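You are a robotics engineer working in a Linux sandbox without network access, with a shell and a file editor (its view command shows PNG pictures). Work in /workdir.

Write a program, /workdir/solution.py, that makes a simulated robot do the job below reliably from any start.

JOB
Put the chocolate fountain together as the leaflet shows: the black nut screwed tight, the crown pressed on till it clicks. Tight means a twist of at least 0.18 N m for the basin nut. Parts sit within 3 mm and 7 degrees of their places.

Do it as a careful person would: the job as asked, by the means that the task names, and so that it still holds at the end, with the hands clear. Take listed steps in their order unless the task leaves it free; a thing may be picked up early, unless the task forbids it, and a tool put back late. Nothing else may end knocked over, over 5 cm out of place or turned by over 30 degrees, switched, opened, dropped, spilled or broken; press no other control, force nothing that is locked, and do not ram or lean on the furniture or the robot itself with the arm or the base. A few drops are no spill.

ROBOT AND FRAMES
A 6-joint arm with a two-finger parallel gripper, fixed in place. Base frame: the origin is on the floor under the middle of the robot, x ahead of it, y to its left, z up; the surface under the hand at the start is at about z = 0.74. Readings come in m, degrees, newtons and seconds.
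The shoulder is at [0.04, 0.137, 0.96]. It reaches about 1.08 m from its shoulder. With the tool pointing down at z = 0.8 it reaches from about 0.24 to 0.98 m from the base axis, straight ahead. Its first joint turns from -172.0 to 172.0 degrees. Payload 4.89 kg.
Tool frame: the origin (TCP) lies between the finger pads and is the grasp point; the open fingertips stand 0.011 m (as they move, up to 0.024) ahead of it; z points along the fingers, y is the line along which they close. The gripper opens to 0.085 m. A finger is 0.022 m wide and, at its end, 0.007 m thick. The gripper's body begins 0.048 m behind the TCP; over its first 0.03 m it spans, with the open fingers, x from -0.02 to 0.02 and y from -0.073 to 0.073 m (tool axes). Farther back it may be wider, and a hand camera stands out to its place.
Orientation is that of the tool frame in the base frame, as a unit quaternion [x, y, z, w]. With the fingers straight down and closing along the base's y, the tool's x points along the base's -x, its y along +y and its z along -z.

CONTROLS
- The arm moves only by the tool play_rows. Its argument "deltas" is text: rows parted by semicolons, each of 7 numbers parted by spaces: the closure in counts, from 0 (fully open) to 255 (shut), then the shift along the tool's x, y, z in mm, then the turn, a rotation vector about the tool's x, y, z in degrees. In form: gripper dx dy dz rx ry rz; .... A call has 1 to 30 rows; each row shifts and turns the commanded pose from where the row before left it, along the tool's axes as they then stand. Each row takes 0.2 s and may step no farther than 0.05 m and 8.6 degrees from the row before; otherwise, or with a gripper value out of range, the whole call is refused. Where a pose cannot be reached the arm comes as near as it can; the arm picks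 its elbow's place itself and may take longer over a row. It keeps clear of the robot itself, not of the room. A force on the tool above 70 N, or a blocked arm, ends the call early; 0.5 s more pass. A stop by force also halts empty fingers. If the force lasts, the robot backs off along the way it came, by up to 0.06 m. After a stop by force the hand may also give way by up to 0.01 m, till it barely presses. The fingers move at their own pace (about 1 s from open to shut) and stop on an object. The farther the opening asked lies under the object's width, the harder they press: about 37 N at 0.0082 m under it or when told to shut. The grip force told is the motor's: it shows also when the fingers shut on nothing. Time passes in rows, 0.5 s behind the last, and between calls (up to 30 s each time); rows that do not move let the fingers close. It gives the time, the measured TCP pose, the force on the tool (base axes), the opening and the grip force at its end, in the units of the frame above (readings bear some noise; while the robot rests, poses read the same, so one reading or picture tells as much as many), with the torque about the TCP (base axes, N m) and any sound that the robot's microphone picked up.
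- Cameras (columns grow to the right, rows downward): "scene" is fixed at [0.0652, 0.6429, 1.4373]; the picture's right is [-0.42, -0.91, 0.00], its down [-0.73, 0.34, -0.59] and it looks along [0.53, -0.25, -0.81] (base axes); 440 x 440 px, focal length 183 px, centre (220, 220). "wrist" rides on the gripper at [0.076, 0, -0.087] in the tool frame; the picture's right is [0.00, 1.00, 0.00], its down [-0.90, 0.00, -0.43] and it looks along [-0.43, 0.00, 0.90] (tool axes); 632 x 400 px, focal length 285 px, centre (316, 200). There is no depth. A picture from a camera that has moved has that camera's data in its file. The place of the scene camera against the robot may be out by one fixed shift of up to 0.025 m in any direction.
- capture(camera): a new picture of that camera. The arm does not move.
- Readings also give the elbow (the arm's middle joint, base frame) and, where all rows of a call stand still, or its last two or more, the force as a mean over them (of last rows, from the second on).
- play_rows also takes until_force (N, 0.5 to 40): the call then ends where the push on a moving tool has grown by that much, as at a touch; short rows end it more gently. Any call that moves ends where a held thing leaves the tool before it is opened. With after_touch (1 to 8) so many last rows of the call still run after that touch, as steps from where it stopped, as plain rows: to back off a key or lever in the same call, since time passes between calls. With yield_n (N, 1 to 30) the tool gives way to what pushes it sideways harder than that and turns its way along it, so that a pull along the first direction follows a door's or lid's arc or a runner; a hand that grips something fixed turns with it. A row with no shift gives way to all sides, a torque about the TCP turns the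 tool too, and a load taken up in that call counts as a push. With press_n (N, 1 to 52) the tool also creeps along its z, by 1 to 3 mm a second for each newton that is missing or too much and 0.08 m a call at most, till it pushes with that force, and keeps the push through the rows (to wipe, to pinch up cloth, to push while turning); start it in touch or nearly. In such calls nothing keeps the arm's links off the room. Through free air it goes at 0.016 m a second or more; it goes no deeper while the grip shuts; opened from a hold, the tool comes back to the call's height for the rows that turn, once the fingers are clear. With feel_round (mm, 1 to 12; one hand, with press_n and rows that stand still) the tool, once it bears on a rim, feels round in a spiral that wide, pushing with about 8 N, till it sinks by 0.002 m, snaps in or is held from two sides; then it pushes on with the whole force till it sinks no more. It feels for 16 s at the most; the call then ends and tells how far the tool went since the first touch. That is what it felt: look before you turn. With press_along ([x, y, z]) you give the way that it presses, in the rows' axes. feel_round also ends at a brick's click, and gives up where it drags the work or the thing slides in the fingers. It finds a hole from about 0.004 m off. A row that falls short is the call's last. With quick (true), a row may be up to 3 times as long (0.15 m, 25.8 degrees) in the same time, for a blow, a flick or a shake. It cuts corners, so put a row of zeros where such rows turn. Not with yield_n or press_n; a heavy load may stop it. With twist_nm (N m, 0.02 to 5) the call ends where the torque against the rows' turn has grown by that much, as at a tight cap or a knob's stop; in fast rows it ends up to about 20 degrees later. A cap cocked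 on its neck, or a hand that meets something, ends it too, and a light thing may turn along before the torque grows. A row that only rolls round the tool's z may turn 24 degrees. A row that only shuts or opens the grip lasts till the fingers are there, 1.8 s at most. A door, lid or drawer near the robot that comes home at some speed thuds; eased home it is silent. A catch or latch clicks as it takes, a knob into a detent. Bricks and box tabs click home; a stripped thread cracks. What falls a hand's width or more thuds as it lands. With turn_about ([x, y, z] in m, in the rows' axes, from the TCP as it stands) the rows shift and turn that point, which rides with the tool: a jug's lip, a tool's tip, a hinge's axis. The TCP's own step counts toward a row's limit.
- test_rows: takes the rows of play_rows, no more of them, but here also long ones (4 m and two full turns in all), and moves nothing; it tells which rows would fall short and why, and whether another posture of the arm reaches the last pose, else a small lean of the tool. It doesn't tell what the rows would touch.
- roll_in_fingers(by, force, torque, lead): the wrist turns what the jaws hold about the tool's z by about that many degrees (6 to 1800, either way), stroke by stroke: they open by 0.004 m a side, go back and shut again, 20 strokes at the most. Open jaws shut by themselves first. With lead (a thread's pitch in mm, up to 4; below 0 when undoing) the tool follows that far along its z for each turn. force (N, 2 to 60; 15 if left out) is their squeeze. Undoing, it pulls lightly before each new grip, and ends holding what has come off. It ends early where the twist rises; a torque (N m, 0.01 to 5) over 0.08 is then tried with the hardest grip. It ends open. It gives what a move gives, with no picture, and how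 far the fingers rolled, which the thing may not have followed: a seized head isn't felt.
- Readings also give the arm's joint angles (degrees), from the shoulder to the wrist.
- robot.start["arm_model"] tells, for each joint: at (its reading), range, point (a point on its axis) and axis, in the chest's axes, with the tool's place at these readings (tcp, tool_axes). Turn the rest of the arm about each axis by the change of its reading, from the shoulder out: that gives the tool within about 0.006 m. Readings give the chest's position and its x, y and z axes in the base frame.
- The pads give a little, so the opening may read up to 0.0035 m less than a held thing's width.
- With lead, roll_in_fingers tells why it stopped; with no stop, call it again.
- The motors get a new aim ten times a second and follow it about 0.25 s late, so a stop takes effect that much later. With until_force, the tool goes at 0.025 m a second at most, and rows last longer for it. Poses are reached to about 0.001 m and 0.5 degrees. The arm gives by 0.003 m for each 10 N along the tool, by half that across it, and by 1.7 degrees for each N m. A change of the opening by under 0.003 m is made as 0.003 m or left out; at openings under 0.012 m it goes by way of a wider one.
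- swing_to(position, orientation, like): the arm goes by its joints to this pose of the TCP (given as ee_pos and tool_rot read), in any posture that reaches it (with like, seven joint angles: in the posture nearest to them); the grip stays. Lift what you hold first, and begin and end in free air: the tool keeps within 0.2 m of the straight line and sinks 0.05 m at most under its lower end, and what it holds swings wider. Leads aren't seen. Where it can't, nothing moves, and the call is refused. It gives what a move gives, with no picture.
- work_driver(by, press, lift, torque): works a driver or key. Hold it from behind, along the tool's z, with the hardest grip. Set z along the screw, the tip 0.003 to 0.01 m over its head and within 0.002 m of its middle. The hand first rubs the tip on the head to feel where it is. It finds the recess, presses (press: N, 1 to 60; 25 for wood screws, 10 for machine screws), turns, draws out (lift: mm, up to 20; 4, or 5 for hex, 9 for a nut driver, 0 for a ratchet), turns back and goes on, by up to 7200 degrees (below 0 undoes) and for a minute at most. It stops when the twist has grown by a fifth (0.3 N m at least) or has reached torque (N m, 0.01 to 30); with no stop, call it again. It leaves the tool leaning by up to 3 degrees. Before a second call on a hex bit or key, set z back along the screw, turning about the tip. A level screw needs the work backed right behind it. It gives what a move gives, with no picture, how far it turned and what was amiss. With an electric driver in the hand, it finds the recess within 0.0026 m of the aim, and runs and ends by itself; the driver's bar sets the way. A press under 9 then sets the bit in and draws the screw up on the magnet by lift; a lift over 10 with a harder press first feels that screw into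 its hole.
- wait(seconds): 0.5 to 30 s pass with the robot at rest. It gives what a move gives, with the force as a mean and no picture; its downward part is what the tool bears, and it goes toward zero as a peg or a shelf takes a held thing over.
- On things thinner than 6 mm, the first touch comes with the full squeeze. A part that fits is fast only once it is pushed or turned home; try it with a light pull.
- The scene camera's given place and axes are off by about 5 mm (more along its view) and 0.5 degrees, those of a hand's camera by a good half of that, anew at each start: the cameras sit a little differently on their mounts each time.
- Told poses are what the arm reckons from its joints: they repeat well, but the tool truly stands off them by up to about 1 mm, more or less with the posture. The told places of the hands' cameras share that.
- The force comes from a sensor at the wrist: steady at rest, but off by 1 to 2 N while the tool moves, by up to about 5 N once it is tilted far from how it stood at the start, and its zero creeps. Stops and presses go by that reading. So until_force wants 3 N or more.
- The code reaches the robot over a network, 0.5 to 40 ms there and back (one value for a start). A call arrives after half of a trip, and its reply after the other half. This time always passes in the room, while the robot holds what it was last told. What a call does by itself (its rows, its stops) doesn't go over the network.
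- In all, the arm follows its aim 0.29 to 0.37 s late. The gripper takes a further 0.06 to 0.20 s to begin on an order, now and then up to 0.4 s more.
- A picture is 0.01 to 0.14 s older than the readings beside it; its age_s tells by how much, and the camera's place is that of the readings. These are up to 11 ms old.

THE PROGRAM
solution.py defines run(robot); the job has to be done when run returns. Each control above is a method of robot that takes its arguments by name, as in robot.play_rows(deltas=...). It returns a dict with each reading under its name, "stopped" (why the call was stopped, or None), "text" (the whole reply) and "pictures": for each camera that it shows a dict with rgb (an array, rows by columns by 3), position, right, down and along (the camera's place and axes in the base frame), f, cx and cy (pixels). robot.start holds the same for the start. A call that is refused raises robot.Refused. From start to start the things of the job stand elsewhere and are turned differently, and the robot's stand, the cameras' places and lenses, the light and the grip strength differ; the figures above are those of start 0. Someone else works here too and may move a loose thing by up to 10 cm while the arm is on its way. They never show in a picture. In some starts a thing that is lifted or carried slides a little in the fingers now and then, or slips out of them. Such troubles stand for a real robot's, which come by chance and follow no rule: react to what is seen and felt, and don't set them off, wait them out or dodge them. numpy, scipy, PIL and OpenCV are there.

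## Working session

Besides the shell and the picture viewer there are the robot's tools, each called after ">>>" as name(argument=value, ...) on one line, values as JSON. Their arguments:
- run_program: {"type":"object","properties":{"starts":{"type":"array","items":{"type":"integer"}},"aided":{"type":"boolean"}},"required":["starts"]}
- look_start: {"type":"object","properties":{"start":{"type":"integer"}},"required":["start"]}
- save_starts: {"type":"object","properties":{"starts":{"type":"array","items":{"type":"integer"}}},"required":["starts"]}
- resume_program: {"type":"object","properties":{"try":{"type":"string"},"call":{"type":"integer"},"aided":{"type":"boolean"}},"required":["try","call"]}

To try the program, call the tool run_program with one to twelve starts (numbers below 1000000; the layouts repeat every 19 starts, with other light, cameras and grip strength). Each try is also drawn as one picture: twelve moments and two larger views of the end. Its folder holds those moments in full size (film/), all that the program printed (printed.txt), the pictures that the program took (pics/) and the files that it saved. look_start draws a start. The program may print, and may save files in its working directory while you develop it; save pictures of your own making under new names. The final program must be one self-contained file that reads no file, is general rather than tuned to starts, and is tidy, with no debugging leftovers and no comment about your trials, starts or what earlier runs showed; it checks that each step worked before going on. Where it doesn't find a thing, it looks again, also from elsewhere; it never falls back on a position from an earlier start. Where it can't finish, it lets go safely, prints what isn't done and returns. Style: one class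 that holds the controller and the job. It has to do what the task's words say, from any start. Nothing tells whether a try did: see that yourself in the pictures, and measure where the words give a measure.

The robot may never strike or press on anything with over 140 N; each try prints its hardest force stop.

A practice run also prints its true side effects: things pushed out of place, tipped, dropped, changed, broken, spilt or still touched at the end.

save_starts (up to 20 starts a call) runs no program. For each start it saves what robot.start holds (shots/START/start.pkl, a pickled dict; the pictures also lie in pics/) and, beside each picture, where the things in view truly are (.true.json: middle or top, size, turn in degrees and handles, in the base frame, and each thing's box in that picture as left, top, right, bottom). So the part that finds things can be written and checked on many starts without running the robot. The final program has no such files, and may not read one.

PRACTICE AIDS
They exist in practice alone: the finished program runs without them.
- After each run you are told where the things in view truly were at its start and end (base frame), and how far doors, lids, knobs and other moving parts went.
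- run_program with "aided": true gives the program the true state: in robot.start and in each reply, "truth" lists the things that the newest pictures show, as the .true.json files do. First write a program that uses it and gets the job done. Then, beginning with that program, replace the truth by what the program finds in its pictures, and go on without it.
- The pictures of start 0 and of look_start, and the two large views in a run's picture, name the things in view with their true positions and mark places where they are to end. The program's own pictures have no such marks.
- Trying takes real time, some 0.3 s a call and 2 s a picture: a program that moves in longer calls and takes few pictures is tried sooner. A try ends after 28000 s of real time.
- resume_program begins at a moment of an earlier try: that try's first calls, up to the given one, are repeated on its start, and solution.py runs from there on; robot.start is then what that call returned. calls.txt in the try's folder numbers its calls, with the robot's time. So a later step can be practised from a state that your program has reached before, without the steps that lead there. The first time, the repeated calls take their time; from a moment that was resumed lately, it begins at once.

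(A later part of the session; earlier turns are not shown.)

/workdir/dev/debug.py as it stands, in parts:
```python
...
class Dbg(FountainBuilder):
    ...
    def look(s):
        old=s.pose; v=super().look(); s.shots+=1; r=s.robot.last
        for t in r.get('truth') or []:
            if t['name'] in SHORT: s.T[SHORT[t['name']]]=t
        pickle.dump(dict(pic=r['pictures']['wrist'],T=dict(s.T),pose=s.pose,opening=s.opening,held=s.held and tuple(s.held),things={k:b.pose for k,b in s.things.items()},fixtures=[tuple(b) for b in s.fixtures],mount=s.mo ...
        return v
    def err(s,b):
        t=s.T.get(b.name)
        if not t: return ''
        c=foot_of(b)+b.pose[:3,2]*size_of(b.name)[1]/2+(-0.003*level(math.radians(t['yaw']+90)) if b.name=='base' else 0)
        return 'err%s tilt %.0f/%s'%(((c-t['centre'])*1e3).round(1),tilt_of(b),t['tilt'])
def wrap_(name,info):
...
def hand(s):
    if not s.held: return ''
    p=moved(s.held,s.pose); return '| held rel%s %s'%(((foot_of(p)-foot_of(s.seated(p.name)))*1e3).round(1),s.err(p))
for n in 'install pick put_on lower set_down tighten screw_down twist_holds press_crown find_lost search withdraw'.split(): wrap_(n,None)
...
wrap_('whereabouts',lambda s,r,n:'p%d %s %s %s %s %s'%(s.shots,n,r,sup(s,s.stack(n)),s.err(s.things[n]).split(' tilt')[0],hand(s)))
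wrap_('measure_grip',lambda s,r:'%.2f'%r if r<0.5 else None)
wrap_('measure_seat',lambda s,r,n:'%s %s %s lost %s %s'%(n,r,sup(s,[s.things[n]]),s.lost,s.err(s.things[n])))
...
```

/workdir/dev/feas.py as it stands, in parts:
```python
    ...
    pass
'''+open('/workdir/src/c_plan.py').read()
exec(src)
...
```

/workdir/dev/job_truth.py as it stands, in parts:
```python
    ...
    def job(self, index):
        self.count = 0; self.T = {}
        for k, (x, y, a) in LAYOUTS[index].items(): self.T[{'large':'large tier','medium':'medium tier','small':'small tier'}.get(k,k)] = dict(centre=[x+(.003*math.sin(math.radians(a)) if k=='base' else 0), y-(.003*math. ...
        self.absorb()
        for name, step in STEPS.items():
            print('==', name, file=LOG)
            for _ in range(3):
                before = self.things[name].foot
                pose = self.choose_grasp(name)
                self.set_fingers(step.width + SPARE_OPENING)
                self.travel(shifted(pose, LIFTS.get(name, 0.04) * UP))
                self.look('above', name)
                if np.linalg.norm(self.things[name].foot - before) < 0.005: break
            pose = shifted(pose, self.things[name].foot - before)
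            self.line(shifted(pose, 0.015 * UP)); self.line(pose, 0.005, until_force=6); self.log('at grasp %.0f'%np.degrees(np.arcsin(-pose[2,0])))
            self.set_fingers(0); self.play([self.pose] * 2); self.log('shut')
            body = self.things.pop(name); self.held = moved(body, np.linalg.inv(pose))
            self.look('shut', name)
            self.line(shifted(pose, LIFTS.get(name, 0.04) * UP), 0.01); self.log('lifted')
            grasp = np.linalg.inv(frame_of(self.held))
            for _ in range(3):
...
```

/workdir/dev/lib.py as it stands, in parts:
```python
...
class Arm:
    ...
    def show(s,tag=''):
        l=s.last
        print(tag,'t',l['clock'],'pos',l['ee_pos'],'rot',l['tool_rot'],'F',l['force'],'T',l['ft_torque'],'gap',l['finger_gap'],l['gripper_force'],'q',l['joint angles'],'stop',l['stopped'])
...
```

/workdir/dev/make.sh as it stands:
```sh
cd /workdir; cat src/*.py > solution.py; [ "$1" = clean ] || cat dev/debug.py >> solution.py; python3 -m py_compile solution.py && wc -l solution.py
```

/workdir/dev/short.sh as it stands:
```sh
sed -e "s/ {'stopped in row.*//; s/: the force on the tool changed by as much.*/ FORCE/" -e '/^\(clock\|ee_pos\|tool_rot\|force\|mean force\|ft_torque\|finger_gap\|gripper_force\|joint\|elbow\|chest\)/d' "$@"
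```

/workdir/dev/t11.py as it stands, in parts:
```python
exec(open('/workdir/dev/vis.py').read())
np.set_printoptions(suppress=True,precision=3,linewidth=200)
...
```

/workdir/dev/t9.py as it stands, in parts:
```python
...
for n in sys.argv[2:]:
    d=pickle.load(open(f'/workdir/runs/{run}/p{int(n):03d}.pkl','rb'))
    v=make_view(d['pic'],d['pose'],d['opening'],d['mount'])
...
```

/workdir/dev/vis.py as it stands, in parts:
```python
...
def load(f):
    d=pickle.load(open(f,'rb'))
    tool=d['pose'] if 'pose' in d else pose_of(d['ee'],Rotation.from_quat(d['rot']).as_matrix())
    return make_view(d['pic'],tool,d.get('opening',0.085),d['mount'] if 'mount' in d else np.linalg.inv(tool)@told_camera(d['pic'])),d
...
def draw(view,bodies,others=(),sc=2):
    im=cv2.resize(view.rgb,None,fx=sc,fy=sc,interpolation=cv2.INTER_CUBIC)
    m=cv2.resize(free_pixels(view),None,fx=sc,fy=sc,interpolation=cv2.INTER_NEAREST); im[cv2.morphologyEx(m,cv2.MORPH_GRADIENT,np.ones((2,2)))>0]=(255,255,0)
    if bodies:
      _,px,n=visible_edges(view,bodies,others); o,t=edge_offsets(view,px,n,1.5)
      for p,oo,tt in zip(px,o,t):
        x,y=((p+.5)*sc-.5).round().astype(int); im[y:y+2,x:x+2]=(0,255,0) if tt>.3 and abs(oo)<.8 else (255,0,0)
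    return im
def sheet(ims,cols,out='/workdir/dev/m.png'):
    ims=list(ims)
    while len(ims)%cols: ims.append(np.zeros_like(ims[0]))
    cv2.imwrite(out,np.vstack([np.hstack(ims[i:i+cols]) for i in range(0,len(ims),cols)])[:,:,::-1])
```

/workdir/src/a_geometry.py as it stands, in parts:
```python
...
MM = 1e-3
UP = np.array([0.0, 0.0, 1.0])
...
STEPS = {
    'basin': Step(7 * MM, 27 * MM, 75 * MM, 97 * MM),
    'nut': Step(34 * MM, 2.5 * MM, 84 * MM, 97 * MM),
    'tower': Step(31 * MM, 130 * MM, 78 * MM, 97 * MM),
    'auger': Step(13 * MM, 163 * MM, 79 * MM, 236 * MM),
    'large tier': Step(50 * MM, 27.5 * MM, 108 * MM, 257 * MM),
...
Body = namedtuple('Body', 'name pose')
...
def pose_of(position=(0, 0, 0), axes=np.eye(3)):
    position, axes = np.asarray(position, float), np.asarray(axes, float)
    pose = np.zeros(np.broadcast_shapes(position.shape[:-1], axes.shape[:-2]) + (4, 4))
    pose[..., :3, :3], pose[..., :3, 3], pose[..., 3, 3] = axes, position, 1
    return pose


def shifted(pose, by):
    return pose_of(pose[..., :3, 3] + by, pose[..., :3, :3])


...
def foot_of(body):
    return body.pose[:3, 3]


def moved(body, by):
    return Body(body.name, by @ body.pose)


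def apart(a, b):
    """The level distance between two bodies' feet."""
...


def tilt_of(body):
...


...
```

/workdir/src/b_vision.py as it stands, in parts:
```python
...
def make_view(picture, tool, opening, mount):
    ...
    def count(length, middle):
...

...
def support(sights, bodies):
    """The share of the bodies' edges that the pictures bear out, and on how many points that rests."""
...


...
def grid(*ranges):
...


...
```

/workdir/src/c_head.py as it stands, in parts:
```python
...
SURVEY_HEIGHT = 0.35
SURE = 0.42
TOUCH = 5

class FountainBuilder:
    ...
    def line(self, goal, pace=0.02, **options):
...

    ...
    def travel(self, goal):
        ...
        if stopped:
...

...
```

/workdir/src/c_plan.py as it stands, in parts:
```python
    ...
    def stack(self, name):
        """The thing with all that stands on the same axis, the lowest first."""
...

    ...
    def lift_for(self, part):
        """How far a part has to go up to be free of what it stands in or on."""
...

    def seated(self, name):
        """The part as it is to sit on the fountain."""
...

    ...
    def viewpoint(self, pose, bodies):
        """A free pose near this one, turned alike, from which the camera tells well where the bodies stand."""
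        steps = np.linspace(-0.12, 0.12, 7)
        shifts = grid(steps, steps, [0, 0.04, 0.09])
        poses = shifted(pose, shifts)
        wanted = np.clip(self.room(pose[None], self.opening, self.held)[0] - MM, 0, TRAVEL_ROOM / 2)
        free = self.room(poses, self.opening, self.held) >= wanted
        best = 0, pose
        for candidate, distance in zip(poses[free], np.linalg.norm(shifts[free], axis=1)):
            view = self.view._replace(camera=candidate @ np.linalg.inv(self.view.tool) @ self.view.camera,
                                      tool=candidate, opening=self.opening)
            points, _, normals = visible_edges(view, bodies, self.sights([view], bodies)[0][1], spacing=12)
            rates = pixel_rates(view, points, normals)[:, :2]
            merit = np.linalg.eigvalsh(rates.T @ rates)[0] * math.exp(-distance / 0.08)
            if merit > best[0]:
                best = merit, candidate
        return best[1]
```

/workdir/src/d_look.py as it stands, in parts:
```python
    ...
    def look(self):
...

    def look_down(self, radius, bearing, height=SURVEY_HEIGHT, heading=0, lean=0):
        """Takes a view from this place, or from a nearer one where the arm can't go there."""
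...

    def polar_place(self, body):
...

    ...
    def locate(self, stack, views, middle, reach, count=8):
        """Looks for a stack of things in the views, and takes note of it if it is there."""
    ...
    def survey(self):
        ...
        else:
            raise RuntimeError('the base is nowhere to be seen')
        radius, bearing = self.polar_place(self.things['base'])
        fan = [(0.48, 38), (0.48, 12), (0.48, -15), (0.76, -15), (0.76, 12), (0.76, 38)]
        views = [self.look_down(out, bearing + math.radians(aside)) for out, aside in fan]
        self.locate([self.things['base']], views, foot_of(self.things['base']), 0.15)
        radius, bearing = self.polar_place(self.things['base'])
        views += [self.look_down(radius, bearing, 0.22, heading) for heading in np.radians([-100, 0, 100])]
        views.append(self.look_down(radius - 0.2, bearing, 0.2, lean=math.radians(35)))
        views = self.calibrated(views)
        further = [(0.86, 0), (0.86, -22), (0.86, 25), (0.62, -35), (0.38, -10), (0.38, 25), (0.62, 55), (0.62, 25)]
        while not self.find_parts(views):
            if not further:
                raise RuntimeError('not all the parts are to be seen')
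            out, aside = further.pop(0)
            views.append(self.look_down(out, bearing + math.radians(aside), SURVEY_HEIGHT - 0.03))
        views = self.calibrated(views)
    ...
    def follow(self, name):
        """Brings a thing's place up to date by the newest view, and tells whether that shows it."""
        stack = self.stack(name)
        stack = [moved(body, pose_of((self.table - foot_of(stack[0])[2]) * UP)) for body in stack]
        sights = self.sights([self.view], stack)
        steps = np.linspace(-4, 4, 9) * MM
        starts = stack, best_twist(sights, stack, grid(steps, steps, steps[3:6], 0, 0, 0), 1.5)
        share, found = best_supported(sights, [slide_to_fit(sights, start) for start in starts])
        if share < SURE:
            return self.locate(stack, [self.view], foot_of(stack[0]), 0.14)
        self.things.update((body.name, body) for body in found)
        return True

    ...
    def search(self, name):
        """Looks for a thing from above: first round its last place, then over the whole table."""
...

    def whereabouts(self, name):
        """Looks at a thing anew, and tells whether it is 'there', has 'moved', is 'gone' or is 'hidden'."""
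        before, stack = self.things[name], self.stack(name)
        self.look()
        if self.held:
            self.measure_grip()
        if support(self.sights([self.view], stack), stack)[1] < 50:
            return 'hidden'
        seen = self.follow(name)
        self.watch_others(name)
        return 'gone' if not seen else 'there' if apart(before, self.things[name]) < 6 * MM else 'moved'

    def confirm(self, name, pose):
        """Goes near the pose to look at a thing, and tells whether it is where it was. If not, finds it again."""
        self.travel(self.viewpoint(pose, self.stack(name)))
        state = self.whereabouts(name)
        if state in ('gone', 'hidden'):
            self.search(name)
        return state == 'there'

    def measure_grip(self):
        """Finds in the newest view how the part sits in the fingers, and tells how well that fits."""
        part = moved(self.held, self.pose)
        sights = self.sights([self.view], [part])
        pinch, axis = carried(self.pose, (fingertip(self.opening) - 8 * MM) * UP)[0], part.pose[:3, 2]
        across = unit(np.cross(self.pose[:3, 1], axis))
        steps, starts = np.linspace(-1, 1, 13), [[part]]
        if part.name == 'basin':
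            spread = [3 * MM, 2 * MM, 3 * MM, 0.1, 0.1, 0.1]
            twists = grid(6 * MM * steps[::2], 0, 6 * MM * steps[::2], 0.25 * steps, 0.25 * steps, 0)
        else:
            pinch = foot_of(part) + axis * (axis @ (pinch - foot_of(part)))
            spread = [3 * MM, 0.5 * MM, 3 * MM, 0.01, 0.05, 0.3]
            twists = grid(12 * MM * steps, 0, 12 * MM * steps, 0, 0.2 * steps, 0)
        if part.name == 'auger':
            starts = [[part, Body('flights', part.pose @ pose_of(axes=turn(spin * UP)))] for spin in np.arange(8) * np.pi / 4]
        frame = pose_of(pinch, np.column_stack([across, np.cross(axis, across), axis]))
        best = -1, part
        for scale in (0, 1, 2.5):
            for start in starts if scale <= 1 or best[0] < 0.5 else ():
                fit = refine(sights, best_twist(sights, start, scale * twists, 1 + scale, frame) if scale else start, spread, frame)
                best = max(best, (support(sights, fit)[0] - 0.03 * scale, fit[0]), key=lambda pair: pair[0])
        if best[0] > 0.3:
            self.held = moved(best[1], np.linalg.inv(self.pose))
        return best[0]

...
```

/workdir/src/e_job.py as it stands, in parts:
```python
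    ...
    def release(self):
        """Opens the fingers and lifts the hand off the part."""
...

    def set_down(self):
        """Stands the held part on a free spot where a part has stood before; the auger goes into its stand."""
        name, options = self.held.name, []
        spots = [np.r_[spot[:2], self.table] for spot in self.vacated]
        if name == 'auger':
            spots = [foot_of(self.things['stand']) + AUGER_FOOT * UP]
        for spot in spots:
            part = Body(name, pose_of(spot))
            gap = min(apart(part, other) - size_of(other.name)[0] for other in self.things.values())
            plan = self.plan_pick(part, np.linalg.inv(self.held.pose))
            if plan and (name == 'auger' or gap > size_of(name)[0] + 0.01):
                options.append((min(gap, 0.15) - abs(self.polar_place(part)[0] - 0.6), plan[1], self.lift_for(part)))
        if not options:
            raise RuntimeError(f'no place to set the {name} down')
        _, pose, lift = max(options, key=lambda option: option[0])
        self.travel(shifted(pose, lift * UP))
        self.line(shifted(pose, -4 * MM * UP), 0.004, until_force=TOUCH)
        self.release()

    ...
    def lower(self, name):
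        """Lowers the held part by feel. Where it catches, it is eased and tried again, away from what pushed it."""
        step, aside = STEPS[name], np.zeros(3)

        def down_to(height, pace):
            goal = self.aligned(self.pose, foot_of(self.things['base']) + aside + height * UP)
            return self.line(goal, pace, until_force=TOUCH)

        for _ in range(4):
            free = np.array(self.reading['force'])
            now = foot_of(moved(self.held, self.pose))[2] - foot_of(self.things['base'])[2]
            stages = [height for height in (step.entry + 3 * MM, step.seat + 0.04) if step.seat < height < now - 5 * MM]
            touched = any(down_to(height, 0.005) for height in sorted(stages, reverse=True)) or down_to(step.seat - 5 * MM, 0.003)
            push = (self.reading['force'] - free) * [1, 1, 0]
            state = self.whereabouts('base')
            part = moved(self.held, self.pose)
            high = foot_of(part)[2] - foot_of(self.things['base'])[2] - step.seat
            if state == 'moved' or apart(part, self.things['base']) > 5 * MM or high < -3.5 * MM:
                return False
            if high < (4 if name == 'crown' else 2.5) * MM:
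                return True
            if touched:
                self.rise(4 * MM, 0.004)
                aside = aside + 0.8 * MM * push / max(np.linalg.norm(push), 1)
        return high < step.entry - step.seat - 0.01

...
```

```bash
cd /workdir && export OMP_NUM_THREADS=1 && python3 - <<'E'
def sub(f,a,b,c=1):
    s=open(f).read(); assert s.count(a)>=1,(f,a); open(f,'w').write(s.replace(a,b,c))
sub('src/d_look.py',"self.look_down(radius - 0.2, bearing, 0.2, lean","self.look_down(radius - 0.2, bearing, 0.22, lean")
sub('src/d_look.py',"support(sights, fit)[0] - 0.03 * scale","support(sights, fit)[0] - 0.05 * scale")
sub('src/d_look.py',"        if best[0] > 0.3:\n","        if best[0] > SURE - 0.05:\n")
sub('src/e_job.py',"""            if state == 'moved' or apart(part, self.things['base']) > 5 * MM or high < -3.5 * MM:""","""            if state == 'moved' or apart(part, self.things['base']) > 5 * MM or high < -3.5 * MM or tilt_of(part) > 8:""")
sub('src/e_job.py',"""        spots = [np.r_[spot[:2], self.table] for spot in self.vacated]
""","""        spots = [np.r_[spot[:2], self.table + 6 * MM] for spot in self.vacated]
""")
sub('src/e_job.py',"options.append((min(gap, 0.15) - abs(self.polar_place(part)[0] - 0.6), plan[1], self.lift_for(part)))","merit = min(gap, 0.15) - abs(self.polar_place(part)[0] - 0.6) + 0.05 * plan[0]\n                options.append((merit, plan[1], self.lift_for(part)))")
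sub('src/e_job.py',"self.line(shifted(pose, -4 * MM * UP), 0.004, until_force=TOUCH)\n        self.release()","self.line(shifted(pose, -10 * MM * UP), 0.004, until_force=TOUCH)\n        self.release()")
sub('dev/debug.py',"'%.2f'%r if r<0.5 else None","'%.2f'%r if r<0.55 else None")
E
bash dev/make.sh
```

```text
1365 solution.py
```

>>> run_program(starts=[0,4], aided=true)

```text
start 0: the program ran to its end; ended at 796 s after 411 calls; force stops 0; side effects: none; picture: runs/016_start0/film.png
truly, at the start (base frame, m): fountain base middle [0.492, 0.537, 0.788], turned -12.0 degrees; fountain basin middle [0.223, 0.529, 0.761], turned -45.0 degrees; fountain tower middle [0.386, 0.692, 0.819], turned 11.0 degrees; white auger middle [0.809, 0.721, 0.835], turned -95.0 degrees; large fountain tier middle [0.766, 0.495, 0.761], turned 36.0 degrees; medium fountain tier middle [0.689, 0.673, 0.758], turned -81.0 degrees; small fountain tier middle [0.542, 0.691, 0.756], turned 176.0 degrees; basin nut middle [0.813, 0.632, 0.746], turned -145.0 degrees; fountain crown middle [0.182, 0.787, 0.756], turned -41.0 degrees
truly, at the end (base frame, m): fountain base middle [0.491, 0.537, 0.788], turned -16.0 degrees; fountain basin middle [0.492, 0.54, 0.836], turned -65.0 degrees; fountain tower middle [0.492, 0.54, 0.897], turned -5.0 degrees; white auger middle [0.492, 0.539, 0.908], turned -103.0 degrees; large fountain tier middle [0.492, 0.54, 0.869], turned 36.0 degrees; medium fountain tier middle [0.491, 0.539, 0.908], turned -141.0 degrees; small fountain tier middle [0.492, 0.54, 0.943], turned -175.0 degrees; fountain crown middle [0.492, 0.54, 0.982], turned -78.0 degrees
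truly, parts that move: pink box lid flap turns from 90 (shut) to 0 (open) degrees: 0 at the start, 0 to 0 on the way, 0 at the end; pink box left lid wing turns from 90 (shut) to 0 (open) degrees: 0 at the start, 0 to 0 on the way, 0 at the end; pink box lid turns from 90 (shut) to 0 (open) degrees: 0 at the start, 0 to 0 on the way, 0 at the end; pink box right lid wing turns from 90 (shut) to 0 (open) degrees: 0 at the start, 0 to 0 on the way, 0 at the end; pink box left back ear turns from 90 (shut) to 0 (open) degrees: 0 at the start, 0 to 0 on the way, 0 at the end; pink box back wall turns from 90 (shut) to 0 (open) degrees: -0 at the start, -0 to -0 on the way, -0 at the end
The basin is in place.
The nut is in place.
The tower is in place.
Trouble: the auger could not be taken.
Trouble: the auger could not be taken.
The auger is in place.
The large tier is in place.
The medium tier is in place.
Trouble: the small tier slipped out of the fingers.
The small tier is in place.
The crown is in place.

start 4: the program ran to its end; ended at 650 s after 287 calls; force stops 0; side effects: none; picture: runs/016_start4/film.png
truly, at the start (base frame, m): fountain base middle [0.542, 0.44, 0.788], turned 137.0 degrees; fountain basin middle [0.294, 0.413, 0.761], turned -41.0 degrees; fountain tower middle [0.318, 0.678, 0.819], turned 151.0 degrees; white auger middle [0.786, 0.736, 0.835], turned -86.0 degrees; large fountain tier middle [0.815, 0.591, 0.761], turned -103.0 degrees; medium fountain tier middle [0.626, 0.631, 0.758], turned -89.0 degrees; small fountain tier middle [0.458, 0.66, 0.756], turned 23.0 degrees; basin nut middle [0.685, 0.507, 0.746], turned -163.0 degrees; fountain crown middle [0.192, 0.725, 0.756], turned -173.0 degrees
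truly, at the end (base frame, m): fountain base middle [0.542, 0.44, 0.788], turned 131.0 degrees; fountain basin middle [0.54, 0.438, 0.836], turned -71.0 degrees; fountain tower middle [0.54, 0.439, 0.897], turned 121.0 degrees; white auger middle [0.54, 0.439, 0.908], turned -95.0 degrees; large fountain tier middle [0.54, 0.439, 0.869], turned -156.0 degrees; medium fountain tier middle [0.54, 0.439, 0.908], turned -21.0 degrees; small fountain tier middle [0.54, 0.439, 0.943], turned 8.0 degrees; fountain crown middle [0.54, 0.439, 0.982], turned 150.0 degrees
truly, parts that move: pink box lid flap turns from 90 (shut) to 0 (open) degrees: 0 at the start, 0 to 0 on the way, 0 at the end; pink box left lid wing turns from 90 (shut) to 0 (open) degrees: 0 at the start, 0 to 0 on the way, 0 at the end; pink box lid turns from 90 (shut) to 0 (open) degrees: 0 at the start, 0 to 0 on the way, 0 at the end; pink box right lid wing turns from 90 (shut) to 0 (open) degrees: 0 at the start, 0 to 0 on the way, 0 at the end; pink box left back ear turns from 90 (shut) to 0 (open) degrees: 0 at the start, 0 to 0 on the way, 0 at the end; pink box back wall turns from 90 (shut) to 0 (open) degrees: -0 at the start, -0 to -0 on the way, -0 at the end; pink box right back ear turns from 90 (shut) to 0 (open) degrees: 0 at the start, 0 to 0 on the way, 0 at the end
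The basin is in place.
The nut is in place.
The tower is in place.
Trouble: no place to set the auger down.
The auger is in place.
The large tier is in place.
The medium tier is in place.
The small tier is in place.
The crown is in place.
```

```bash
cd /workdir && sed -e 's/the force on the tool changed by as much as was ask[ed]*/touch/' -e 's/whereabouts/w/' -e 's/stopped in row/row/' runs/016_start0/log.txt | cut -c1-190 | awk 'NR<=175'
```

```text
survey p11 mount [ 76.4   1.  -83.2] table 0.7396 fixtures 2 bas[ 0.3 -0.2  0.3] bas[ 0.  -0.1 -0.2] lar[ 1.1 -0.7 -0.4] tow[-0.   0.5 -0.8] med[1.1 0.4 0.1] sta[ 1.8  0.5 -0.3] cro[ 0.6 -0.
install basin c22 t40
  pick basin c22 t40
    choose_grasp lean -0 
    w p12 basin there 0.78/393 err[-0.4 -0.2 -0.1]  
    w p13 basin there 0.79/394 err[-0.4  0.   0. ]  
    w p14 basin there 0.81/321 err[-0.5 -0.2 -0.2]  
  put_on basin c33 t79
    w p15 base there 0.79/280 err[-0.1 -0.1  0.3] | held rel[-0.7 80.3 36.1] err[-0.5 -0.6 -0.6] tilt 1/1 
    w p16 base there 0.52/97 err[0.5 0.  0.2] | held rel[ 0.3 -0.3 37.7] err[ 0.4 -0.5 -0.1] tilt 0/0 
    lower basin c37 t86
        ! c39 row 11: touch  F [0.3, 0.2, 0.6] Tz 0.02 gap 0.0068
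      w p17 base there 0.66/128 err[-0.4 -0.2  0.1] | held rel[0.6 0.5 0.4] err[-0.1  0.1 -0.5] tilt 0/0 
     -> True
   -> True
    w p18 base there 0.71/465 err[ 0.3  0.4 -0.1]  
  measure_seat basin True 0.75/378 lost False err[-0.   0.4 -0.1] tilt 0/0 
install nut c44 t95
  pick nut c44 t95
    choose_grasp lean 20 
    w p19 nut there 0.73/153 err[-0.5 -0.3 -0. ]  
    w p20 nut there 0.72/153 err[-0.6 -0.5 -0.1]  
    w p21 nut there 0.76/173 err[ 0.1  0.3 -0.9]  
  put_on nut c55 t112
    w p22 base there 0.75/613 err[ 0.4  0.2 -0.4] | held rel[ 0.6  2.3 26. ] err[ 2.5  1.3 -2.5] tilt 2/0 
    w p23 base there 0.77/590 err[ 0.5  0.2 -0.3] | held rel[ 0.4  0.2 27.7] err[ 2.5  1.2 -2.8] tilt 0/2 
    lower nut c59 t118
        ! c61 row 6: touch  F [0.0, 0.3, -0.1] Tz -0.03 gap 0.0335
      w p24 base there 0.70/571 err[ 0.3  0.4 -0.2] | held rel[0.5 0.3 7.5] err[ 1.5  1.6 -2.8] tilt 0/1 
        ! c64 row 4: touch  F [0.3, 0.5, -0.5] Tz -0.01 gap 0.0335
      w p25 base there 0.67/569 err[ 0.3  0.1 -0.2] | held rel[0.6 0.1 8.7] err[ 1.6  1.1 -2.7] tilt 0/1 
        ! c67 row 8: touch  F [-0.2, 0.1, 0.9] Tz -0.02 gap 0.0335
      w p26 base there 0.74/633 err[ 0.  -0.3 -0.2] | held rel[ 0.8  0.7 -1.1] err[ 1.5  0.3 -1.5] tilt 1/0 
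     -> True
   -> True
    w p27 base there 0.80/648 err[ 0.2 -0.4 -0.3]  
  measure_seat nut True 0.66/148 lost False err[ 0.8 -0.5 -0.5] tilt 0/0 
  tighten c72 t133
    w p28 base there 0.83/663 err[ 0.1 -0.5 -0.1]  
    w p29 base there 0.81/641 err[ 0.  -0.5 -0.1]  
    screw_down c78 t140
        ! c80 the twist at the wrist rose to the torque asked for  F [-0.2, 0.1, -0.3] Tz -0.01 gap 0.0501
     -> True
    twist_holds c80 t236
        ! c83 row 3: the torque grew by the amount asked; the commanded p  F [0.2, 0.3, -0.1] Tz -0.23 gap 0.0328
     -> True
      w p30 base there 0.77/671 err[ 0.6 -0.6 -0.1]  
    measure_seat nut True 0.72/112 lost False err[ 0.5  0.3 -0.3] tilt 0/0 
install tower c87 t244
  pick tower c87 t244
    choose_grasp lean -0 
    w p31 tower there 0.61/333 err[-0.3  0.3 -1.8]  
    w p32 tower there 0.61/337 err[-0.5  0.2 -0.9]  
    w p33 tower there 0.65/418 err[-0.3  0.5 -0.8]  
  put_on tower c98 t259
    w p34 base there 0.73/263 err[ 0.1 -0.5 -0.8] | held rel[ 1.   0.1 35.7] err[-0.3 -0.2 -0.1] tilt 0/0 
    w p35 base there 0.74/260 err[ 0.7 -0.1 -0.7] | held rel[-0.1  0.2 34.6] err[ 0.3 -0.2 -0.1] tilt 0/0 
    lower tower c102 t266
        ! c104 row 10: touch  F [0.0, -0.5, 0.6] Tz 0.02 gap 0.0304
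      w p36 base there 0.74/284 err[ 0.7 -0.6 -0. ] | held rel[0.  0.6 1. ] err[ 0.5 -0.2  0. ] tilt 0/0 
     -> True
   -> True
    w p37 base there 0.58/586 err[ 0.6 -0.4  0.2]  
  measure_seat tower True 0.51/318 lost False err[ 0.4 -0.5 -0.8] tilt 0/0 
install auger c109 t275
  pick auger c109 t275
    choose_grasp lean 45 
    w p38 auger hidden 0.49/47 err[ 1.8  0.5 -0.7]  
    search auger c112 t281
      locate stand True [0.81  0.721 0.74 ] 
    choose_grasp lean 45 
    w p40 auger hidden 0.51/48 err[ 0.5 -0.3 -0.7]  
    search auger c117 t288
      locate stand True [0.81  0.722 0.74 ] 
    choose_grasp lean 45 
    w p42 auger hidden 0.49/48 err[ 0.8  0.6 -0.7]  
    search auger c122 t295
      locate stand True [0.809 0.722 0.74 ] 
    choose_grasp lean 45 
    w p44 auger hidden 0.53/47 err[-0.   0.5 -0.7]  
    search auger c127 t302
      locate stand True [0.809 0.721 0.74 ] 
    choose_grasp lean 45 
    w p46 auger hidden 0.55/48 err[ 0.3  0.3 -0.8]  
    search auger c132 t310
      locate stand True [0.81  0.721 0.74 ] 
    choose_grasp lean 45 
    w p48 auger hidden 0.58/48 err[ 1.1 -0.  -0.8]  
    search auger c137 t318
      locate stand True [0.809 0.721 0.74 ] 
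    choose_grasp lean 45 
    w p50 auger hidden 0.59/47 err[ 0.3  0.1 -0.8]  
    search auger c142 t324
      locate stand True [0.809 0.722 0.74 ] 
    choose_grasp lean 45 
    w p52 auger hidden 0.60/46 err[ 0.4  0.5 -0.8]  
    search auger c147 t332
      locate stand False  
      locate stand False  
      locate stand True [0.81  0.722 0.74 ] 
    EXC pick RuntimeError('the auger could not be taken')
  pick auger c153 t340
    choose_grasp lean 45 
    w p56 auger hidden 0.47/48 err[ 1.2  1.2 -0.8]  
    search auger c156 t344
      locate stand True [0.809 0.721 0.74 ] 
    choose_grasp lean 45 
    w p58 auger there 0.66/51 err[-1.1 -0.5  0.3]  
    w p59 auger hidden 0.55/47 err[-1.1 -0.5  0.3]  
    w p60 auger there 0.58/160 err[ 0.4  0.4 -1. ]  
  put_on auger c169 t364
      measure_grip 0.53 
    w p61 base there 0.47/161 err[ 1.7  1.  -0.7] | held rel[-42.4 -80.7 175.7] err[ 0.1  0.5 -0.1] tilt 0/0 
      measure_grip 0.55 
    w p62 base hidden 0.00/0 err[ 1.7  1.  -0.7] | held rel[  3.2   1.8 172.4] err[ 0.4  0.9 -0.4] tilt 1/0 
    lower auger c173 t372
        ! c176 row 16: touch  F [-0.3, 0.8, 2.2] Tz -0.08 gap 0.0127
        measure_grip 0.45 
      w p63 base there 0.56/561 err[1.2 0.7 0. ] | held rel[27.3 21.5  0.7] err[17.9 13.5 -1.1] tilt 8/1 
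     -> False
      measure_grip 0.46 
      locate base False  
    w p64 base gone 0.40/135 err[1.2 0.7 0. ] | held rel[-62.3 -18.7 171.4] err[ 2.7  1.8 -3.6] tilt 9/7 
    search base c180 t392
      locate base True [0.492 0.539 0.739] 
      measure_grip 0.44 
      locate base False  
    w p66 base gone 0.35/139 err[-0.3 -1.   0. ] | held rel[-79.5  -0.2 172.3] err[ 3.3  2.7 -2.7] tilt 0/2 
    search base c184 t400
      locate base True [0.492 0.539 0.739] 
      measure_grip 0.46 
      locate base False  
    w p68 base gone 0.33/142 err[ 0.1 -1.4  0. ] | held rel[-79.8  -0.2 172.4] err[ 3.6  2.4 -2.6] tilt 0/1 
    search base c188 t407
      locate base True [0.492 0.539 0.739] 
      measure_grip 0.46 
      locate base False  
    w p70 base gone 0.37/146 err[ 0.1 -1.3  0. ] | held rel[-78.8  -0.5 171.5] err[ 2.7  2.1 -2.5] tilt 0/1 
    search base c192 t415
      locate base True [0.491 0.539 0.739] 
      measure_grip 0.44 
      locate base False  
    w p72 base gone 0.33/145 err[-0.3 -1.2  0. ] | held rel[-77.5   0.7 171.8] err[ 3.3  2.4 -2.2] tilt 0/1 
    search base c196 t422
      locate base True [0.493 0.539 0.739] 
   -> False
  set_down c198 t426
      ! c200 row 23: touch  F [0.1, 1.0, 0.7] Tz -0.07 gap 0.0123
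  pick auger c202 t440
    choose_grasp lean 45 
    w p74 auger hidden 0.54/48 err[ 2.8  1.7 -2.7]  
    search auger c205 t443
      locate stand True [0.809 0.72  0.739] 
    choose_grasp lean 45 
    w p76 auger hidden 0.51/48 err[ 1.9  0.6 -2.7]  
    search auger c210 t450
      locate stand True [0.809 0.722 0.739] 
    choose_grasp lean 45 
    w p78 auger hidden 0.57/48 err[ 2.6  1.8 -2.7]  
    search auger c215 t457
      locate stand True [0.809 0.721 0.739] 
    choose_grasp lean 45 
    w p80 auger hidden 0.49/48 err[ 2.   1.2 -2.7]  
    search auger c220 t465
      locate stand True [0.809 0.721 0.739] 
    choose_grasp lean 45 
    w p82 auger hidden 0.57/48 err[ 2.6  1.3 -2.7]  
    search auger c225 t472
      locate stand True [0.809 0.721 0.739] 
    choose_grasp lean 45 
    w p84 auger hidden 0.59/46 err[ 2.2  1.7 -2.7]  
    search auger c230 t480
      locate stand True [0.808 0.721 0.739] 
    choose_grasp lean 45 
    w p86 auger hidden 0.54/46 err[ 1.6  1.1 -2.8]  
```

```bash
cd /workdir && cat > dev/lg.sh <<'E'
sed -e 's/the force on the tool changed by as much as was ask[ed]*/touch/' -e 's/whereabouts/w/' -e 's/stopped in row/row/' -e 's/^\( *\)\1/\1/' -e 's/  */ /2g' /workdir/runs/$1/log.txt | cut -c1-170
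E
bash dev/lg.sh 016_start0 | awk 'NR>175' | grep -v "locate stand\|search auger\|choose_grasp lean 45\|auger hidden" | tail -n +8 | head -90; echo ======; bash dev/lg.sh 016_start4 | sed -n '/install auger/,/install large/p' | grep -v "locate stand\|search auger\|choose_grasp\|auger hidden" | head -40
```

```text
   measure_grip 0.55 
  w p103 base there 0.55/125 err[ 2.2 1.4 -0.8] | held rel[ -2.4 -41. 174.2] err[ 0.9 0.5 -1.5] tilt 0/0 
   measure_grip 0.54 
   locate base False 
  w p104 base gone 0.27/53 err[ 2.2 1.4 -0.8] | held rel[ 1.2 0.4 172.1] err[ 0.9 0.2 -1.7] tilt 0/0 
   measure_grip 0.50 
  w p105 base there 0.54/125 err[ 1.9 1.7 -0.8] | held rel[ 0.9 -40.1 171.8] err[ 1.6 2.1 -2. ] tilt 0/0 
  w p106 base there 0.47/50 err[ 0.2 -0.1 1.3] | held rel[ 2.6 1.7 170.3] err[ 1. 1.3 -2.5] tilt 0/0 
  lower auger c284 t565
    ! c287 row 17: touch F [-0.6, 0.2, 0.9] Tz -0.04 gap 0.0127
    measure_grip 0.49 
   w p107 base there 0.62/571 err[ 0.3 -0.2 0. ] | held rel[22.7 17.8 0.4] err[14.4 11.1 -1.4] tilt 8/1 
   -> False
   measure_grip 0.48 
  w p108 base there 0.47/142 err[ 0.1 -0.2 -0.7] | held rel[-20.9 -16.1 176. ] err[ 0.8 1.3 -0.5] tilt 7/7 
   measure_grip 0.52 
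  w p109 base there 0.46/61 err[0.6 0.3 0.3] | held rel[ 0.3 1.1 172. ] err[ 1.4 1.5 -0.7] tilt 1/0 
  lower auger c293 t588
    ! c296 row 16: touch F [0.0, 0.8, 1.0] Tz -0.03 gap 0.0127
    measure_grip 0.51 
   w p110 base there 0.61/575 err[ 0.1 -0.5 0.1] | held rel[2.3 0.9 0.5] err[ 1.7 1. -0.3] tilt 0/0 
   -> True
  -> True
  w p111 base there 0.53/88 err[-0.4 -0.9 1.3] 
 measure_seat auger True 0.38/25 lost False err[-0.5 -0. 0.3] tilt 0/0 
install large tier c301 t606
 pick large tier c301 t606
  choose_grasp lean 52 
  w p112 large tier there 0.68/385 err[ 0.6 -0.2 -0.5] 
  w p113 large tier there 0.72/305 err[ 0.8 -0.6 -0.5] 
  w p114 large tier there 0.49/277 err[ 0.5 -0.5 -0.5] 
 put_on large tier c312 t624
  w p115 base there 0.57/186 err[ 0.4 -0. 0.3] | held rel[ -0.4 -1. 165.4] err[ 0.7 -0.4 0.1] tilt 1/0 
  w p116 base there 0.55/188 err[0. 0.2 0.3] | held rel[ 0.3 -0.3 164.1] err[ 0.1 -0.2 -0.2] tilt 0/1 
  lower large tier c316 t631
    ! c319 row 17: touch F [-0.2, 0.7, 1.8] Tz -0.08 gap 0.0512
   w p117 base there 0.69/616 err[ 0.5 -0.2 0. ] | held rel[-0.9 0.2 0.8] err[-0.5 0. 0.1] tilt 0/1 
   -> True
  -> True
  w p118 base there 0.50/493 err[0.9 0.9 0.2] 
 measure_seat large tier True 0.47/110 lost False err[ 0.7 0.8 -0.5] tilt 0/1 
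install medium tier c324 t648
 pick medium tier c324 t648
  choose_grasp lean 52 
  w p119 medium tier there 0.76/331 err[ 0.2 0.4 -0.5] 
  w p120 medium tier there 0.76/299 err[ 0. 0.2 -0. ] 
  w p121 medium tier there 0.55/306 err[ 0.3 0.2 -0. ] 
 put_on medium tier c335 t666
  w p122 base there 0.62/259 err[-0.3 -0.4 1.2] | held rel[ 1.9 -0.2 122.4] err[ 0.4 0.2 -0.5] tilt 0/0 
  w p123 base there 0.61/266 err[-0.1 -0.2 0.4] | held rel[ -0.3 0.2 123.7] err[ 0.5 -0.1 -1.1] tilt 0/0 
  lower medium tier c339 t673
    ! c342 row 16: touch F [0.5, 1.1, 1.7] Tz -0.09 gap 0.0452
   w p124 base there 0.63/478 err[ 0.9 -0.1 -0.3] | held rel[-1.1 -0.5 0.5] err[ 0.3 -1. -0.9] tilt 1/1 
   -> True
  -> True
  w p125 base there 0.51/401 err[-0.9 -1.2 1.3] 
 measure_seat medium tier True 0.54/120 lost False err[-0.1 -1.3 0.1] tilt 0/1 
install small tier c347 t688
 pick small tier c347 t688
  choose_grasp lean -10 
  w p126 small tier there 0.57/273 err[-0. 0.1 0.2] 
  w p127 small tier there 0.60/273 err[-0.1 0.4 0.2] 
  w p128 small tier there 0.67/303 err[0. 0.4 0.1] 
   ! c358 row 6: the held thing left the tool; the commanded pose is F [-0.3, -0.2, -0.3] Tz 0.0 gap 0.0148
  EXC pick RuntimeError('the small tier slipped out of the fingers')
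 find_lost small tier c358 t704
  search small tier c360 t708
   locate small tier True [0.54 0.697 0.74 ] 
 pick small tier c362 t710
  choose_grasp lean -10 
  w p130 small tier there 0.60/273 err[ 0.6 -0.5 -0.7] 
  w p131 small tier there 0.60/272 err[ 0.8 -0.7 -0.7] 
  w p132 small tier there 0.68/306 err[ 0.5 -0.6 -0.6] 
 put_on small tier c373 t725
  w p133 base there 0.63/601 err[-0.2 -0.1 0.3] | held rel[39. 37.6 87.4] err[-0.6 0.2 -0.3] tilt 1/0 
  w p134 base there 0.59/354 err[ 0.3 -0.2 -0.7] | held rel[-0.9 -0.1 87.2] err[ 0.2 -0.3 -0.4] tilt 0/1 
  lower small tier c377 t735
    ! c380 row 16: touch F [-0.6, -0.1, 0.9] Tz 0.03 gap 0.0393
   w p135 base there 0.72/584 err[ 0.2 -0.5 0.3] | held rel[-0.2 0.4 0.4] err[-0. -0.1 -0.2] tilt 1/0 
   -> True
  -> True
  w p136 base there 0.60/703 err[ 0.1 -0.4 -0.5] 
 measure_seat small tier True 0.53/171 lost False err[-0.1 -0.5 -1.5] tilt 0/1 
install crown c385 t749
 pick crown c385 t749
  choose_grasp lean -0 
  w p137 crown there 0.77/309 err[-0. -0.2 -0.4] 
  w p138 crown there 0.78/311 err[ 0. -0.4 -0.5] 
  w p139 crown there 0.80/385 err[-0. -0.4 -0.6] 
 put_on crown c396 t766
======
install auger c106 t274
 pick auger c106 t274
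  w p37 auger there 0.68/67 err[-0.6 -0.7 -0.2] 
  w p38 auger there 0.65/65 err[-0.6 -0.7 -0.2] 
  w p39 auger there 0.67/178 err[-0.2 -0.2 -0.4] 
 put_on auger c117 t292
  w p40 base there 0.59/104 err[-0.1 0.7 0.8] | held rel[ 1.4 -39.1 172.2] err[-1.2 -0.2 -0. ] tilt 1/0 
  w p41 base there 0.53/57 err[ 0.7 0.6 -0.2] | held rel[ -1.5 -0.3 173. ] err[-1.1 -0.6 0.8] tilt 0/1 
  lower auger c121 t300
    ! c124 row 17: touch F [-0.6, 0.4, 1.2] Tz 0.02 gap 0.0129
    measure_grip 0.47 
   w p42 base there 0.72/563 err[0.5 0.9 0.8] | held rel[5.3 3.5 0.6] err[1.6 1.8 0.3] tilt 2/1 
   -> False
   measure_grip 0.54 
  w p43 base there 0.62/140 err[ 0.7 0.8 -0.2] | held rel[-45.2 -3.3 173.3] err[-1.1 -0.6 -0. ] tilt 2/3 
  w p44 base there 0.51/54 err[-0.1 0. 0.8] | held rel[ 0.7 1.1 171. ] err[-1.3 -0.8 -0.2] tilt 0/1 
  lower auger c130 t324
    ! c133 row 16: touch F [-1.0, -0.3, 0.1] Tz 0.02 gap 0.0129
    measure_grip 0.45 
   w p45 base there 0.72/563 err[-0.3 0.4 0.6] | held rel[4.9 3. 0.6] err[1.4 1.6 0.2] tilt 2/1 
   -> False
   measure_grip 0.54 
  w p46 base there 0.58/143 err[ 0.7 0.9 -0.2] | held rel[-46.4 -3.6 172.7] err[-1.1 0.1 0.4] tilt 2/3 
  w p47 base there 0.48/56 err[0.1 0.1 0.8] | held rel[ 0.6 -0. 171.1] err[-0.6 -0.7 -0.1] tilt 0/1 
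  lower auger c139 t347
    ! c142 row 17: touch F [-1.1, -0.1, 0.4] Tz 0.02 gap 0.0129
    measure_grip 0.48 
   w p48 base there 0.71/564 err[-0. 0.5 0.6] | held rel[5. 3.5 0.7] err[0.8 2. 0.2] tilt 2/1 
   -> False
   measure_grip 0.55 
  w p49 base there 0.58/139 err[ 0.9 0.3 -0.2] | held rel[-46.7 -3.4 173.1] err[-1.1 -0.3 -0.1] tilt 2/3 
  w p50 base there 0.48/55 err[ 0.2 0.9 -0.2] | held rel[ 0.4 -1.3 172.3] err[-1.3 0.1 0.1] tilt 0/1 
  lower auger c148 t370
    ! c151 row 15: touch F [-0.8, 0.6, 0.6] Tz 0.0 gap 0.0129
    measure_grip 0.47 
   w p51 base there 0.72/558 err[ 0.2 0.8 -0. ] | held rel[5.5 3.7 1.1] err[1.3 1.3 0. ] tilt 2/1 
   -> False
   measure_grip 0.55 
  w p52 base there 0.59/141 err[ 0.5 0.7 -0.2] | held rel[-46.8 -4.3 172.3] err[-1.2 -0.5 -0. ] tilt 3/3 
  w p53 base hidden 0.42/49 err[ 0.5 0.7 -0.2] | held rel[ 1.1 0.4 172.5] err[-0.8 -0. 0.2] tilt 0/1 
```

```bash
cd /workdir && export OMP_NUM_THREADS=1 && cat > dev/show.py <<'E'
exec(open('/workdir/dev/vis.py').read())
# usage: show.py RUN N[:thing] ...   (draws held + stack of thing)
run=sys.argv[1]; ims=[]
for a in sys.argv[2:]:
    n,_,name=a.partition(':'); name=name or 'base'
    d=pickle.load(open(f'/workdir/runs/{run}/p{int(n):03d}.pkl','rb'))
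    v=make_view(d['pic'],d['pose'],d['opening'],d['mount'])
    T={k:Body(k,p) for k,p in d['things'].items()}
    b=[moved(Body(*d['held']),d['pose'])] if d['held'] else []
    ref=[T[k] for k in T if k.startswith(name)]
    st=[x for x in T.values() if ref and apart(x,ref[0])<0.02]
    im=draw(v,(b+st) if name!='none' else [],[x for x in T.values() if x.name not in [y.name for y in st]],sc=2)
    im=cv2.resize(im,None,fx=.75,fy=.75,interpolation=cv2.INTER_AREA)
    cv2.putText(im,a,(10,30),0,1,(255,255,0),2); ims.append(im)
sheet(ims,2)
E
python3 dev/show.py 016_start0 38:auger 66 104 63
```

```text
(no output)
```

View /workdir/dev/m.png

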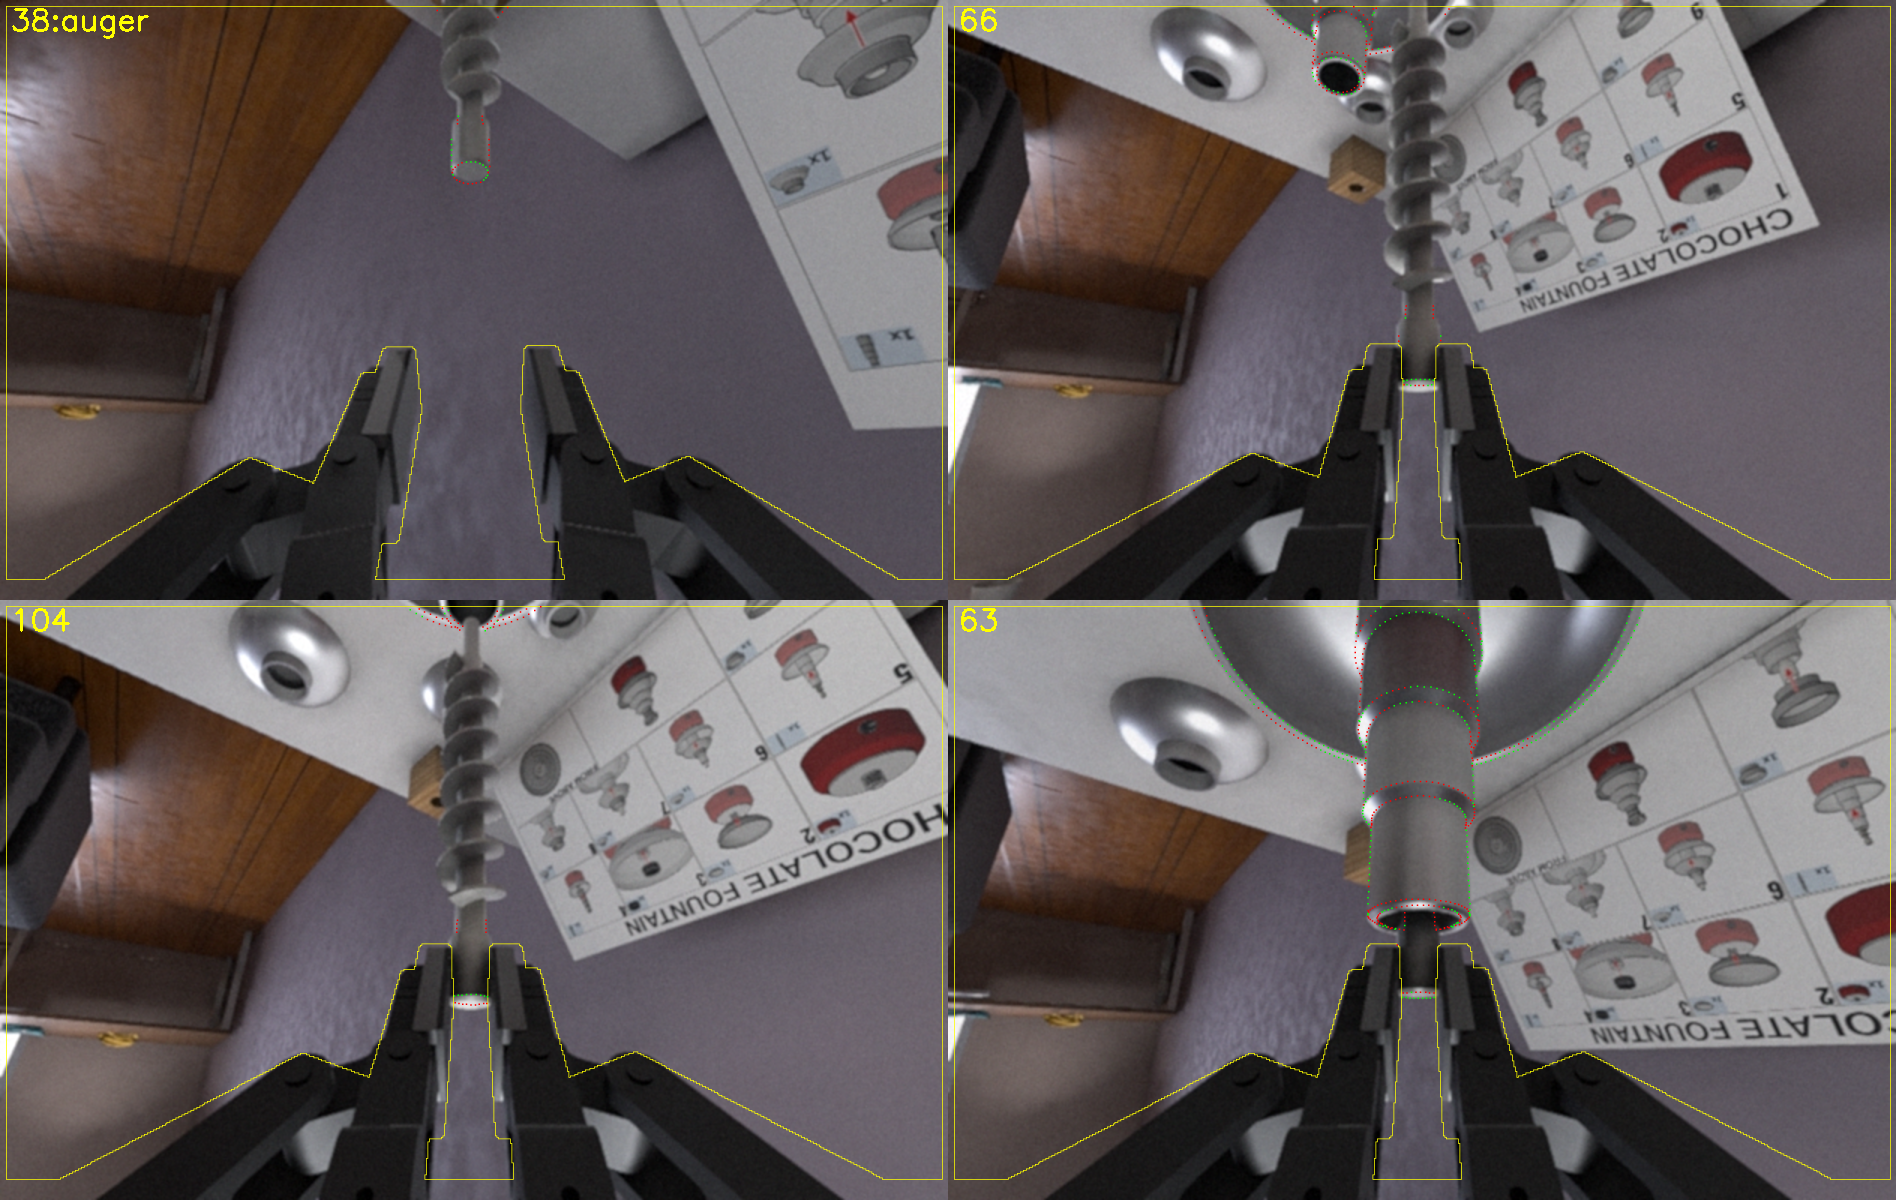

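```bash
cd /workdir && export OMP_NUM_THREADS=1 && python3 - <<'E'
def sub(f,a,b,c=1):
    s=open(f).read(); assert s.count(a)>=1,(f,a); open(f,'w').write(s.replace(a,b,c))
sub('src/c_head.py',"SURE = 0.42\n","SURE, FAINT = 0.42, 0.25\n")
sub('src/d_look.py',"""            return self.locate(stack, [self.view], foot_of(stack[0]), 0.14)
""","""            return self.locate(stack, [self.view], foot_of(stack[0]), 0.14) or share > FAINT
""")
sub('src/d_look.py',"stack)[1] < 50:","stack)[1] < 30:")
sub('src/d_look.py',"""        self.travel(self.viewpoint(pose, self.stack(name)))
        state = self.whereabouts(name)
        if state in ('gone', 'hidden'):
            self.search(name)
        return state == 'there'
""","""        before = self.things[name]
        self.travel(self.viewpoint(pose, self.stack(name)))
        if self.whereabouts(name) in ('gone', 'hidden'):
            self.search(name)
        return apart(before, self.things[name]) < 6 * MM
""")
sub('src/d_look.py',"""        frame = pose_of(pinch,""","""        if support(sights, starts[0])[1] < 60:
            return 0
        frame = pose_of(pinch,""")
sub('src/c_plan.py',"shifts = grid(steps, steps, [0, 0.04, 0.09])","shifts = grid(steps, steps, [-0.1, -0.04, 0, 0.04, 0.09])")
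sub('dev/debug.py',"wrap_('measure_grip',lambda s,r:'%.2f'%r if r<0.55 else None)\n","")
sub('dev/debug.py',"    def err(s,b):","""    def measure_grip(s):
        old=s.held; r=super().measure_grip(); d=np.linalg.inv(old.pose)@s.held.pose
        s.grip='g%.2f d%.1f a%.1f'%(r,np.linalg.norm((s.held.pose-old.pose)[:3]@[0,0,STEPS[old.name].tips,1])*1e3,np.degrees(np.arccos(min(1,d[2,2])))); return r
    def err(s,b):""")
sub('dev/debug.py',"return '| held rel%s %s'%(((foot_of(p)-foot_of(s.seated(p.name)))*1e3).round(1),s.err(p))","return '| %s rel%s %s'%(s.grip,((foot_of(p)-foot_of(s.seated(p.name)))*1e3).round(1),s.err(p))")
sub('dev/debug.py',"old=s.pose; v=super().look()","prior=s.held; v=super().look()")
E
bash dev/make.sh
```

```text
1369 solution.py
```

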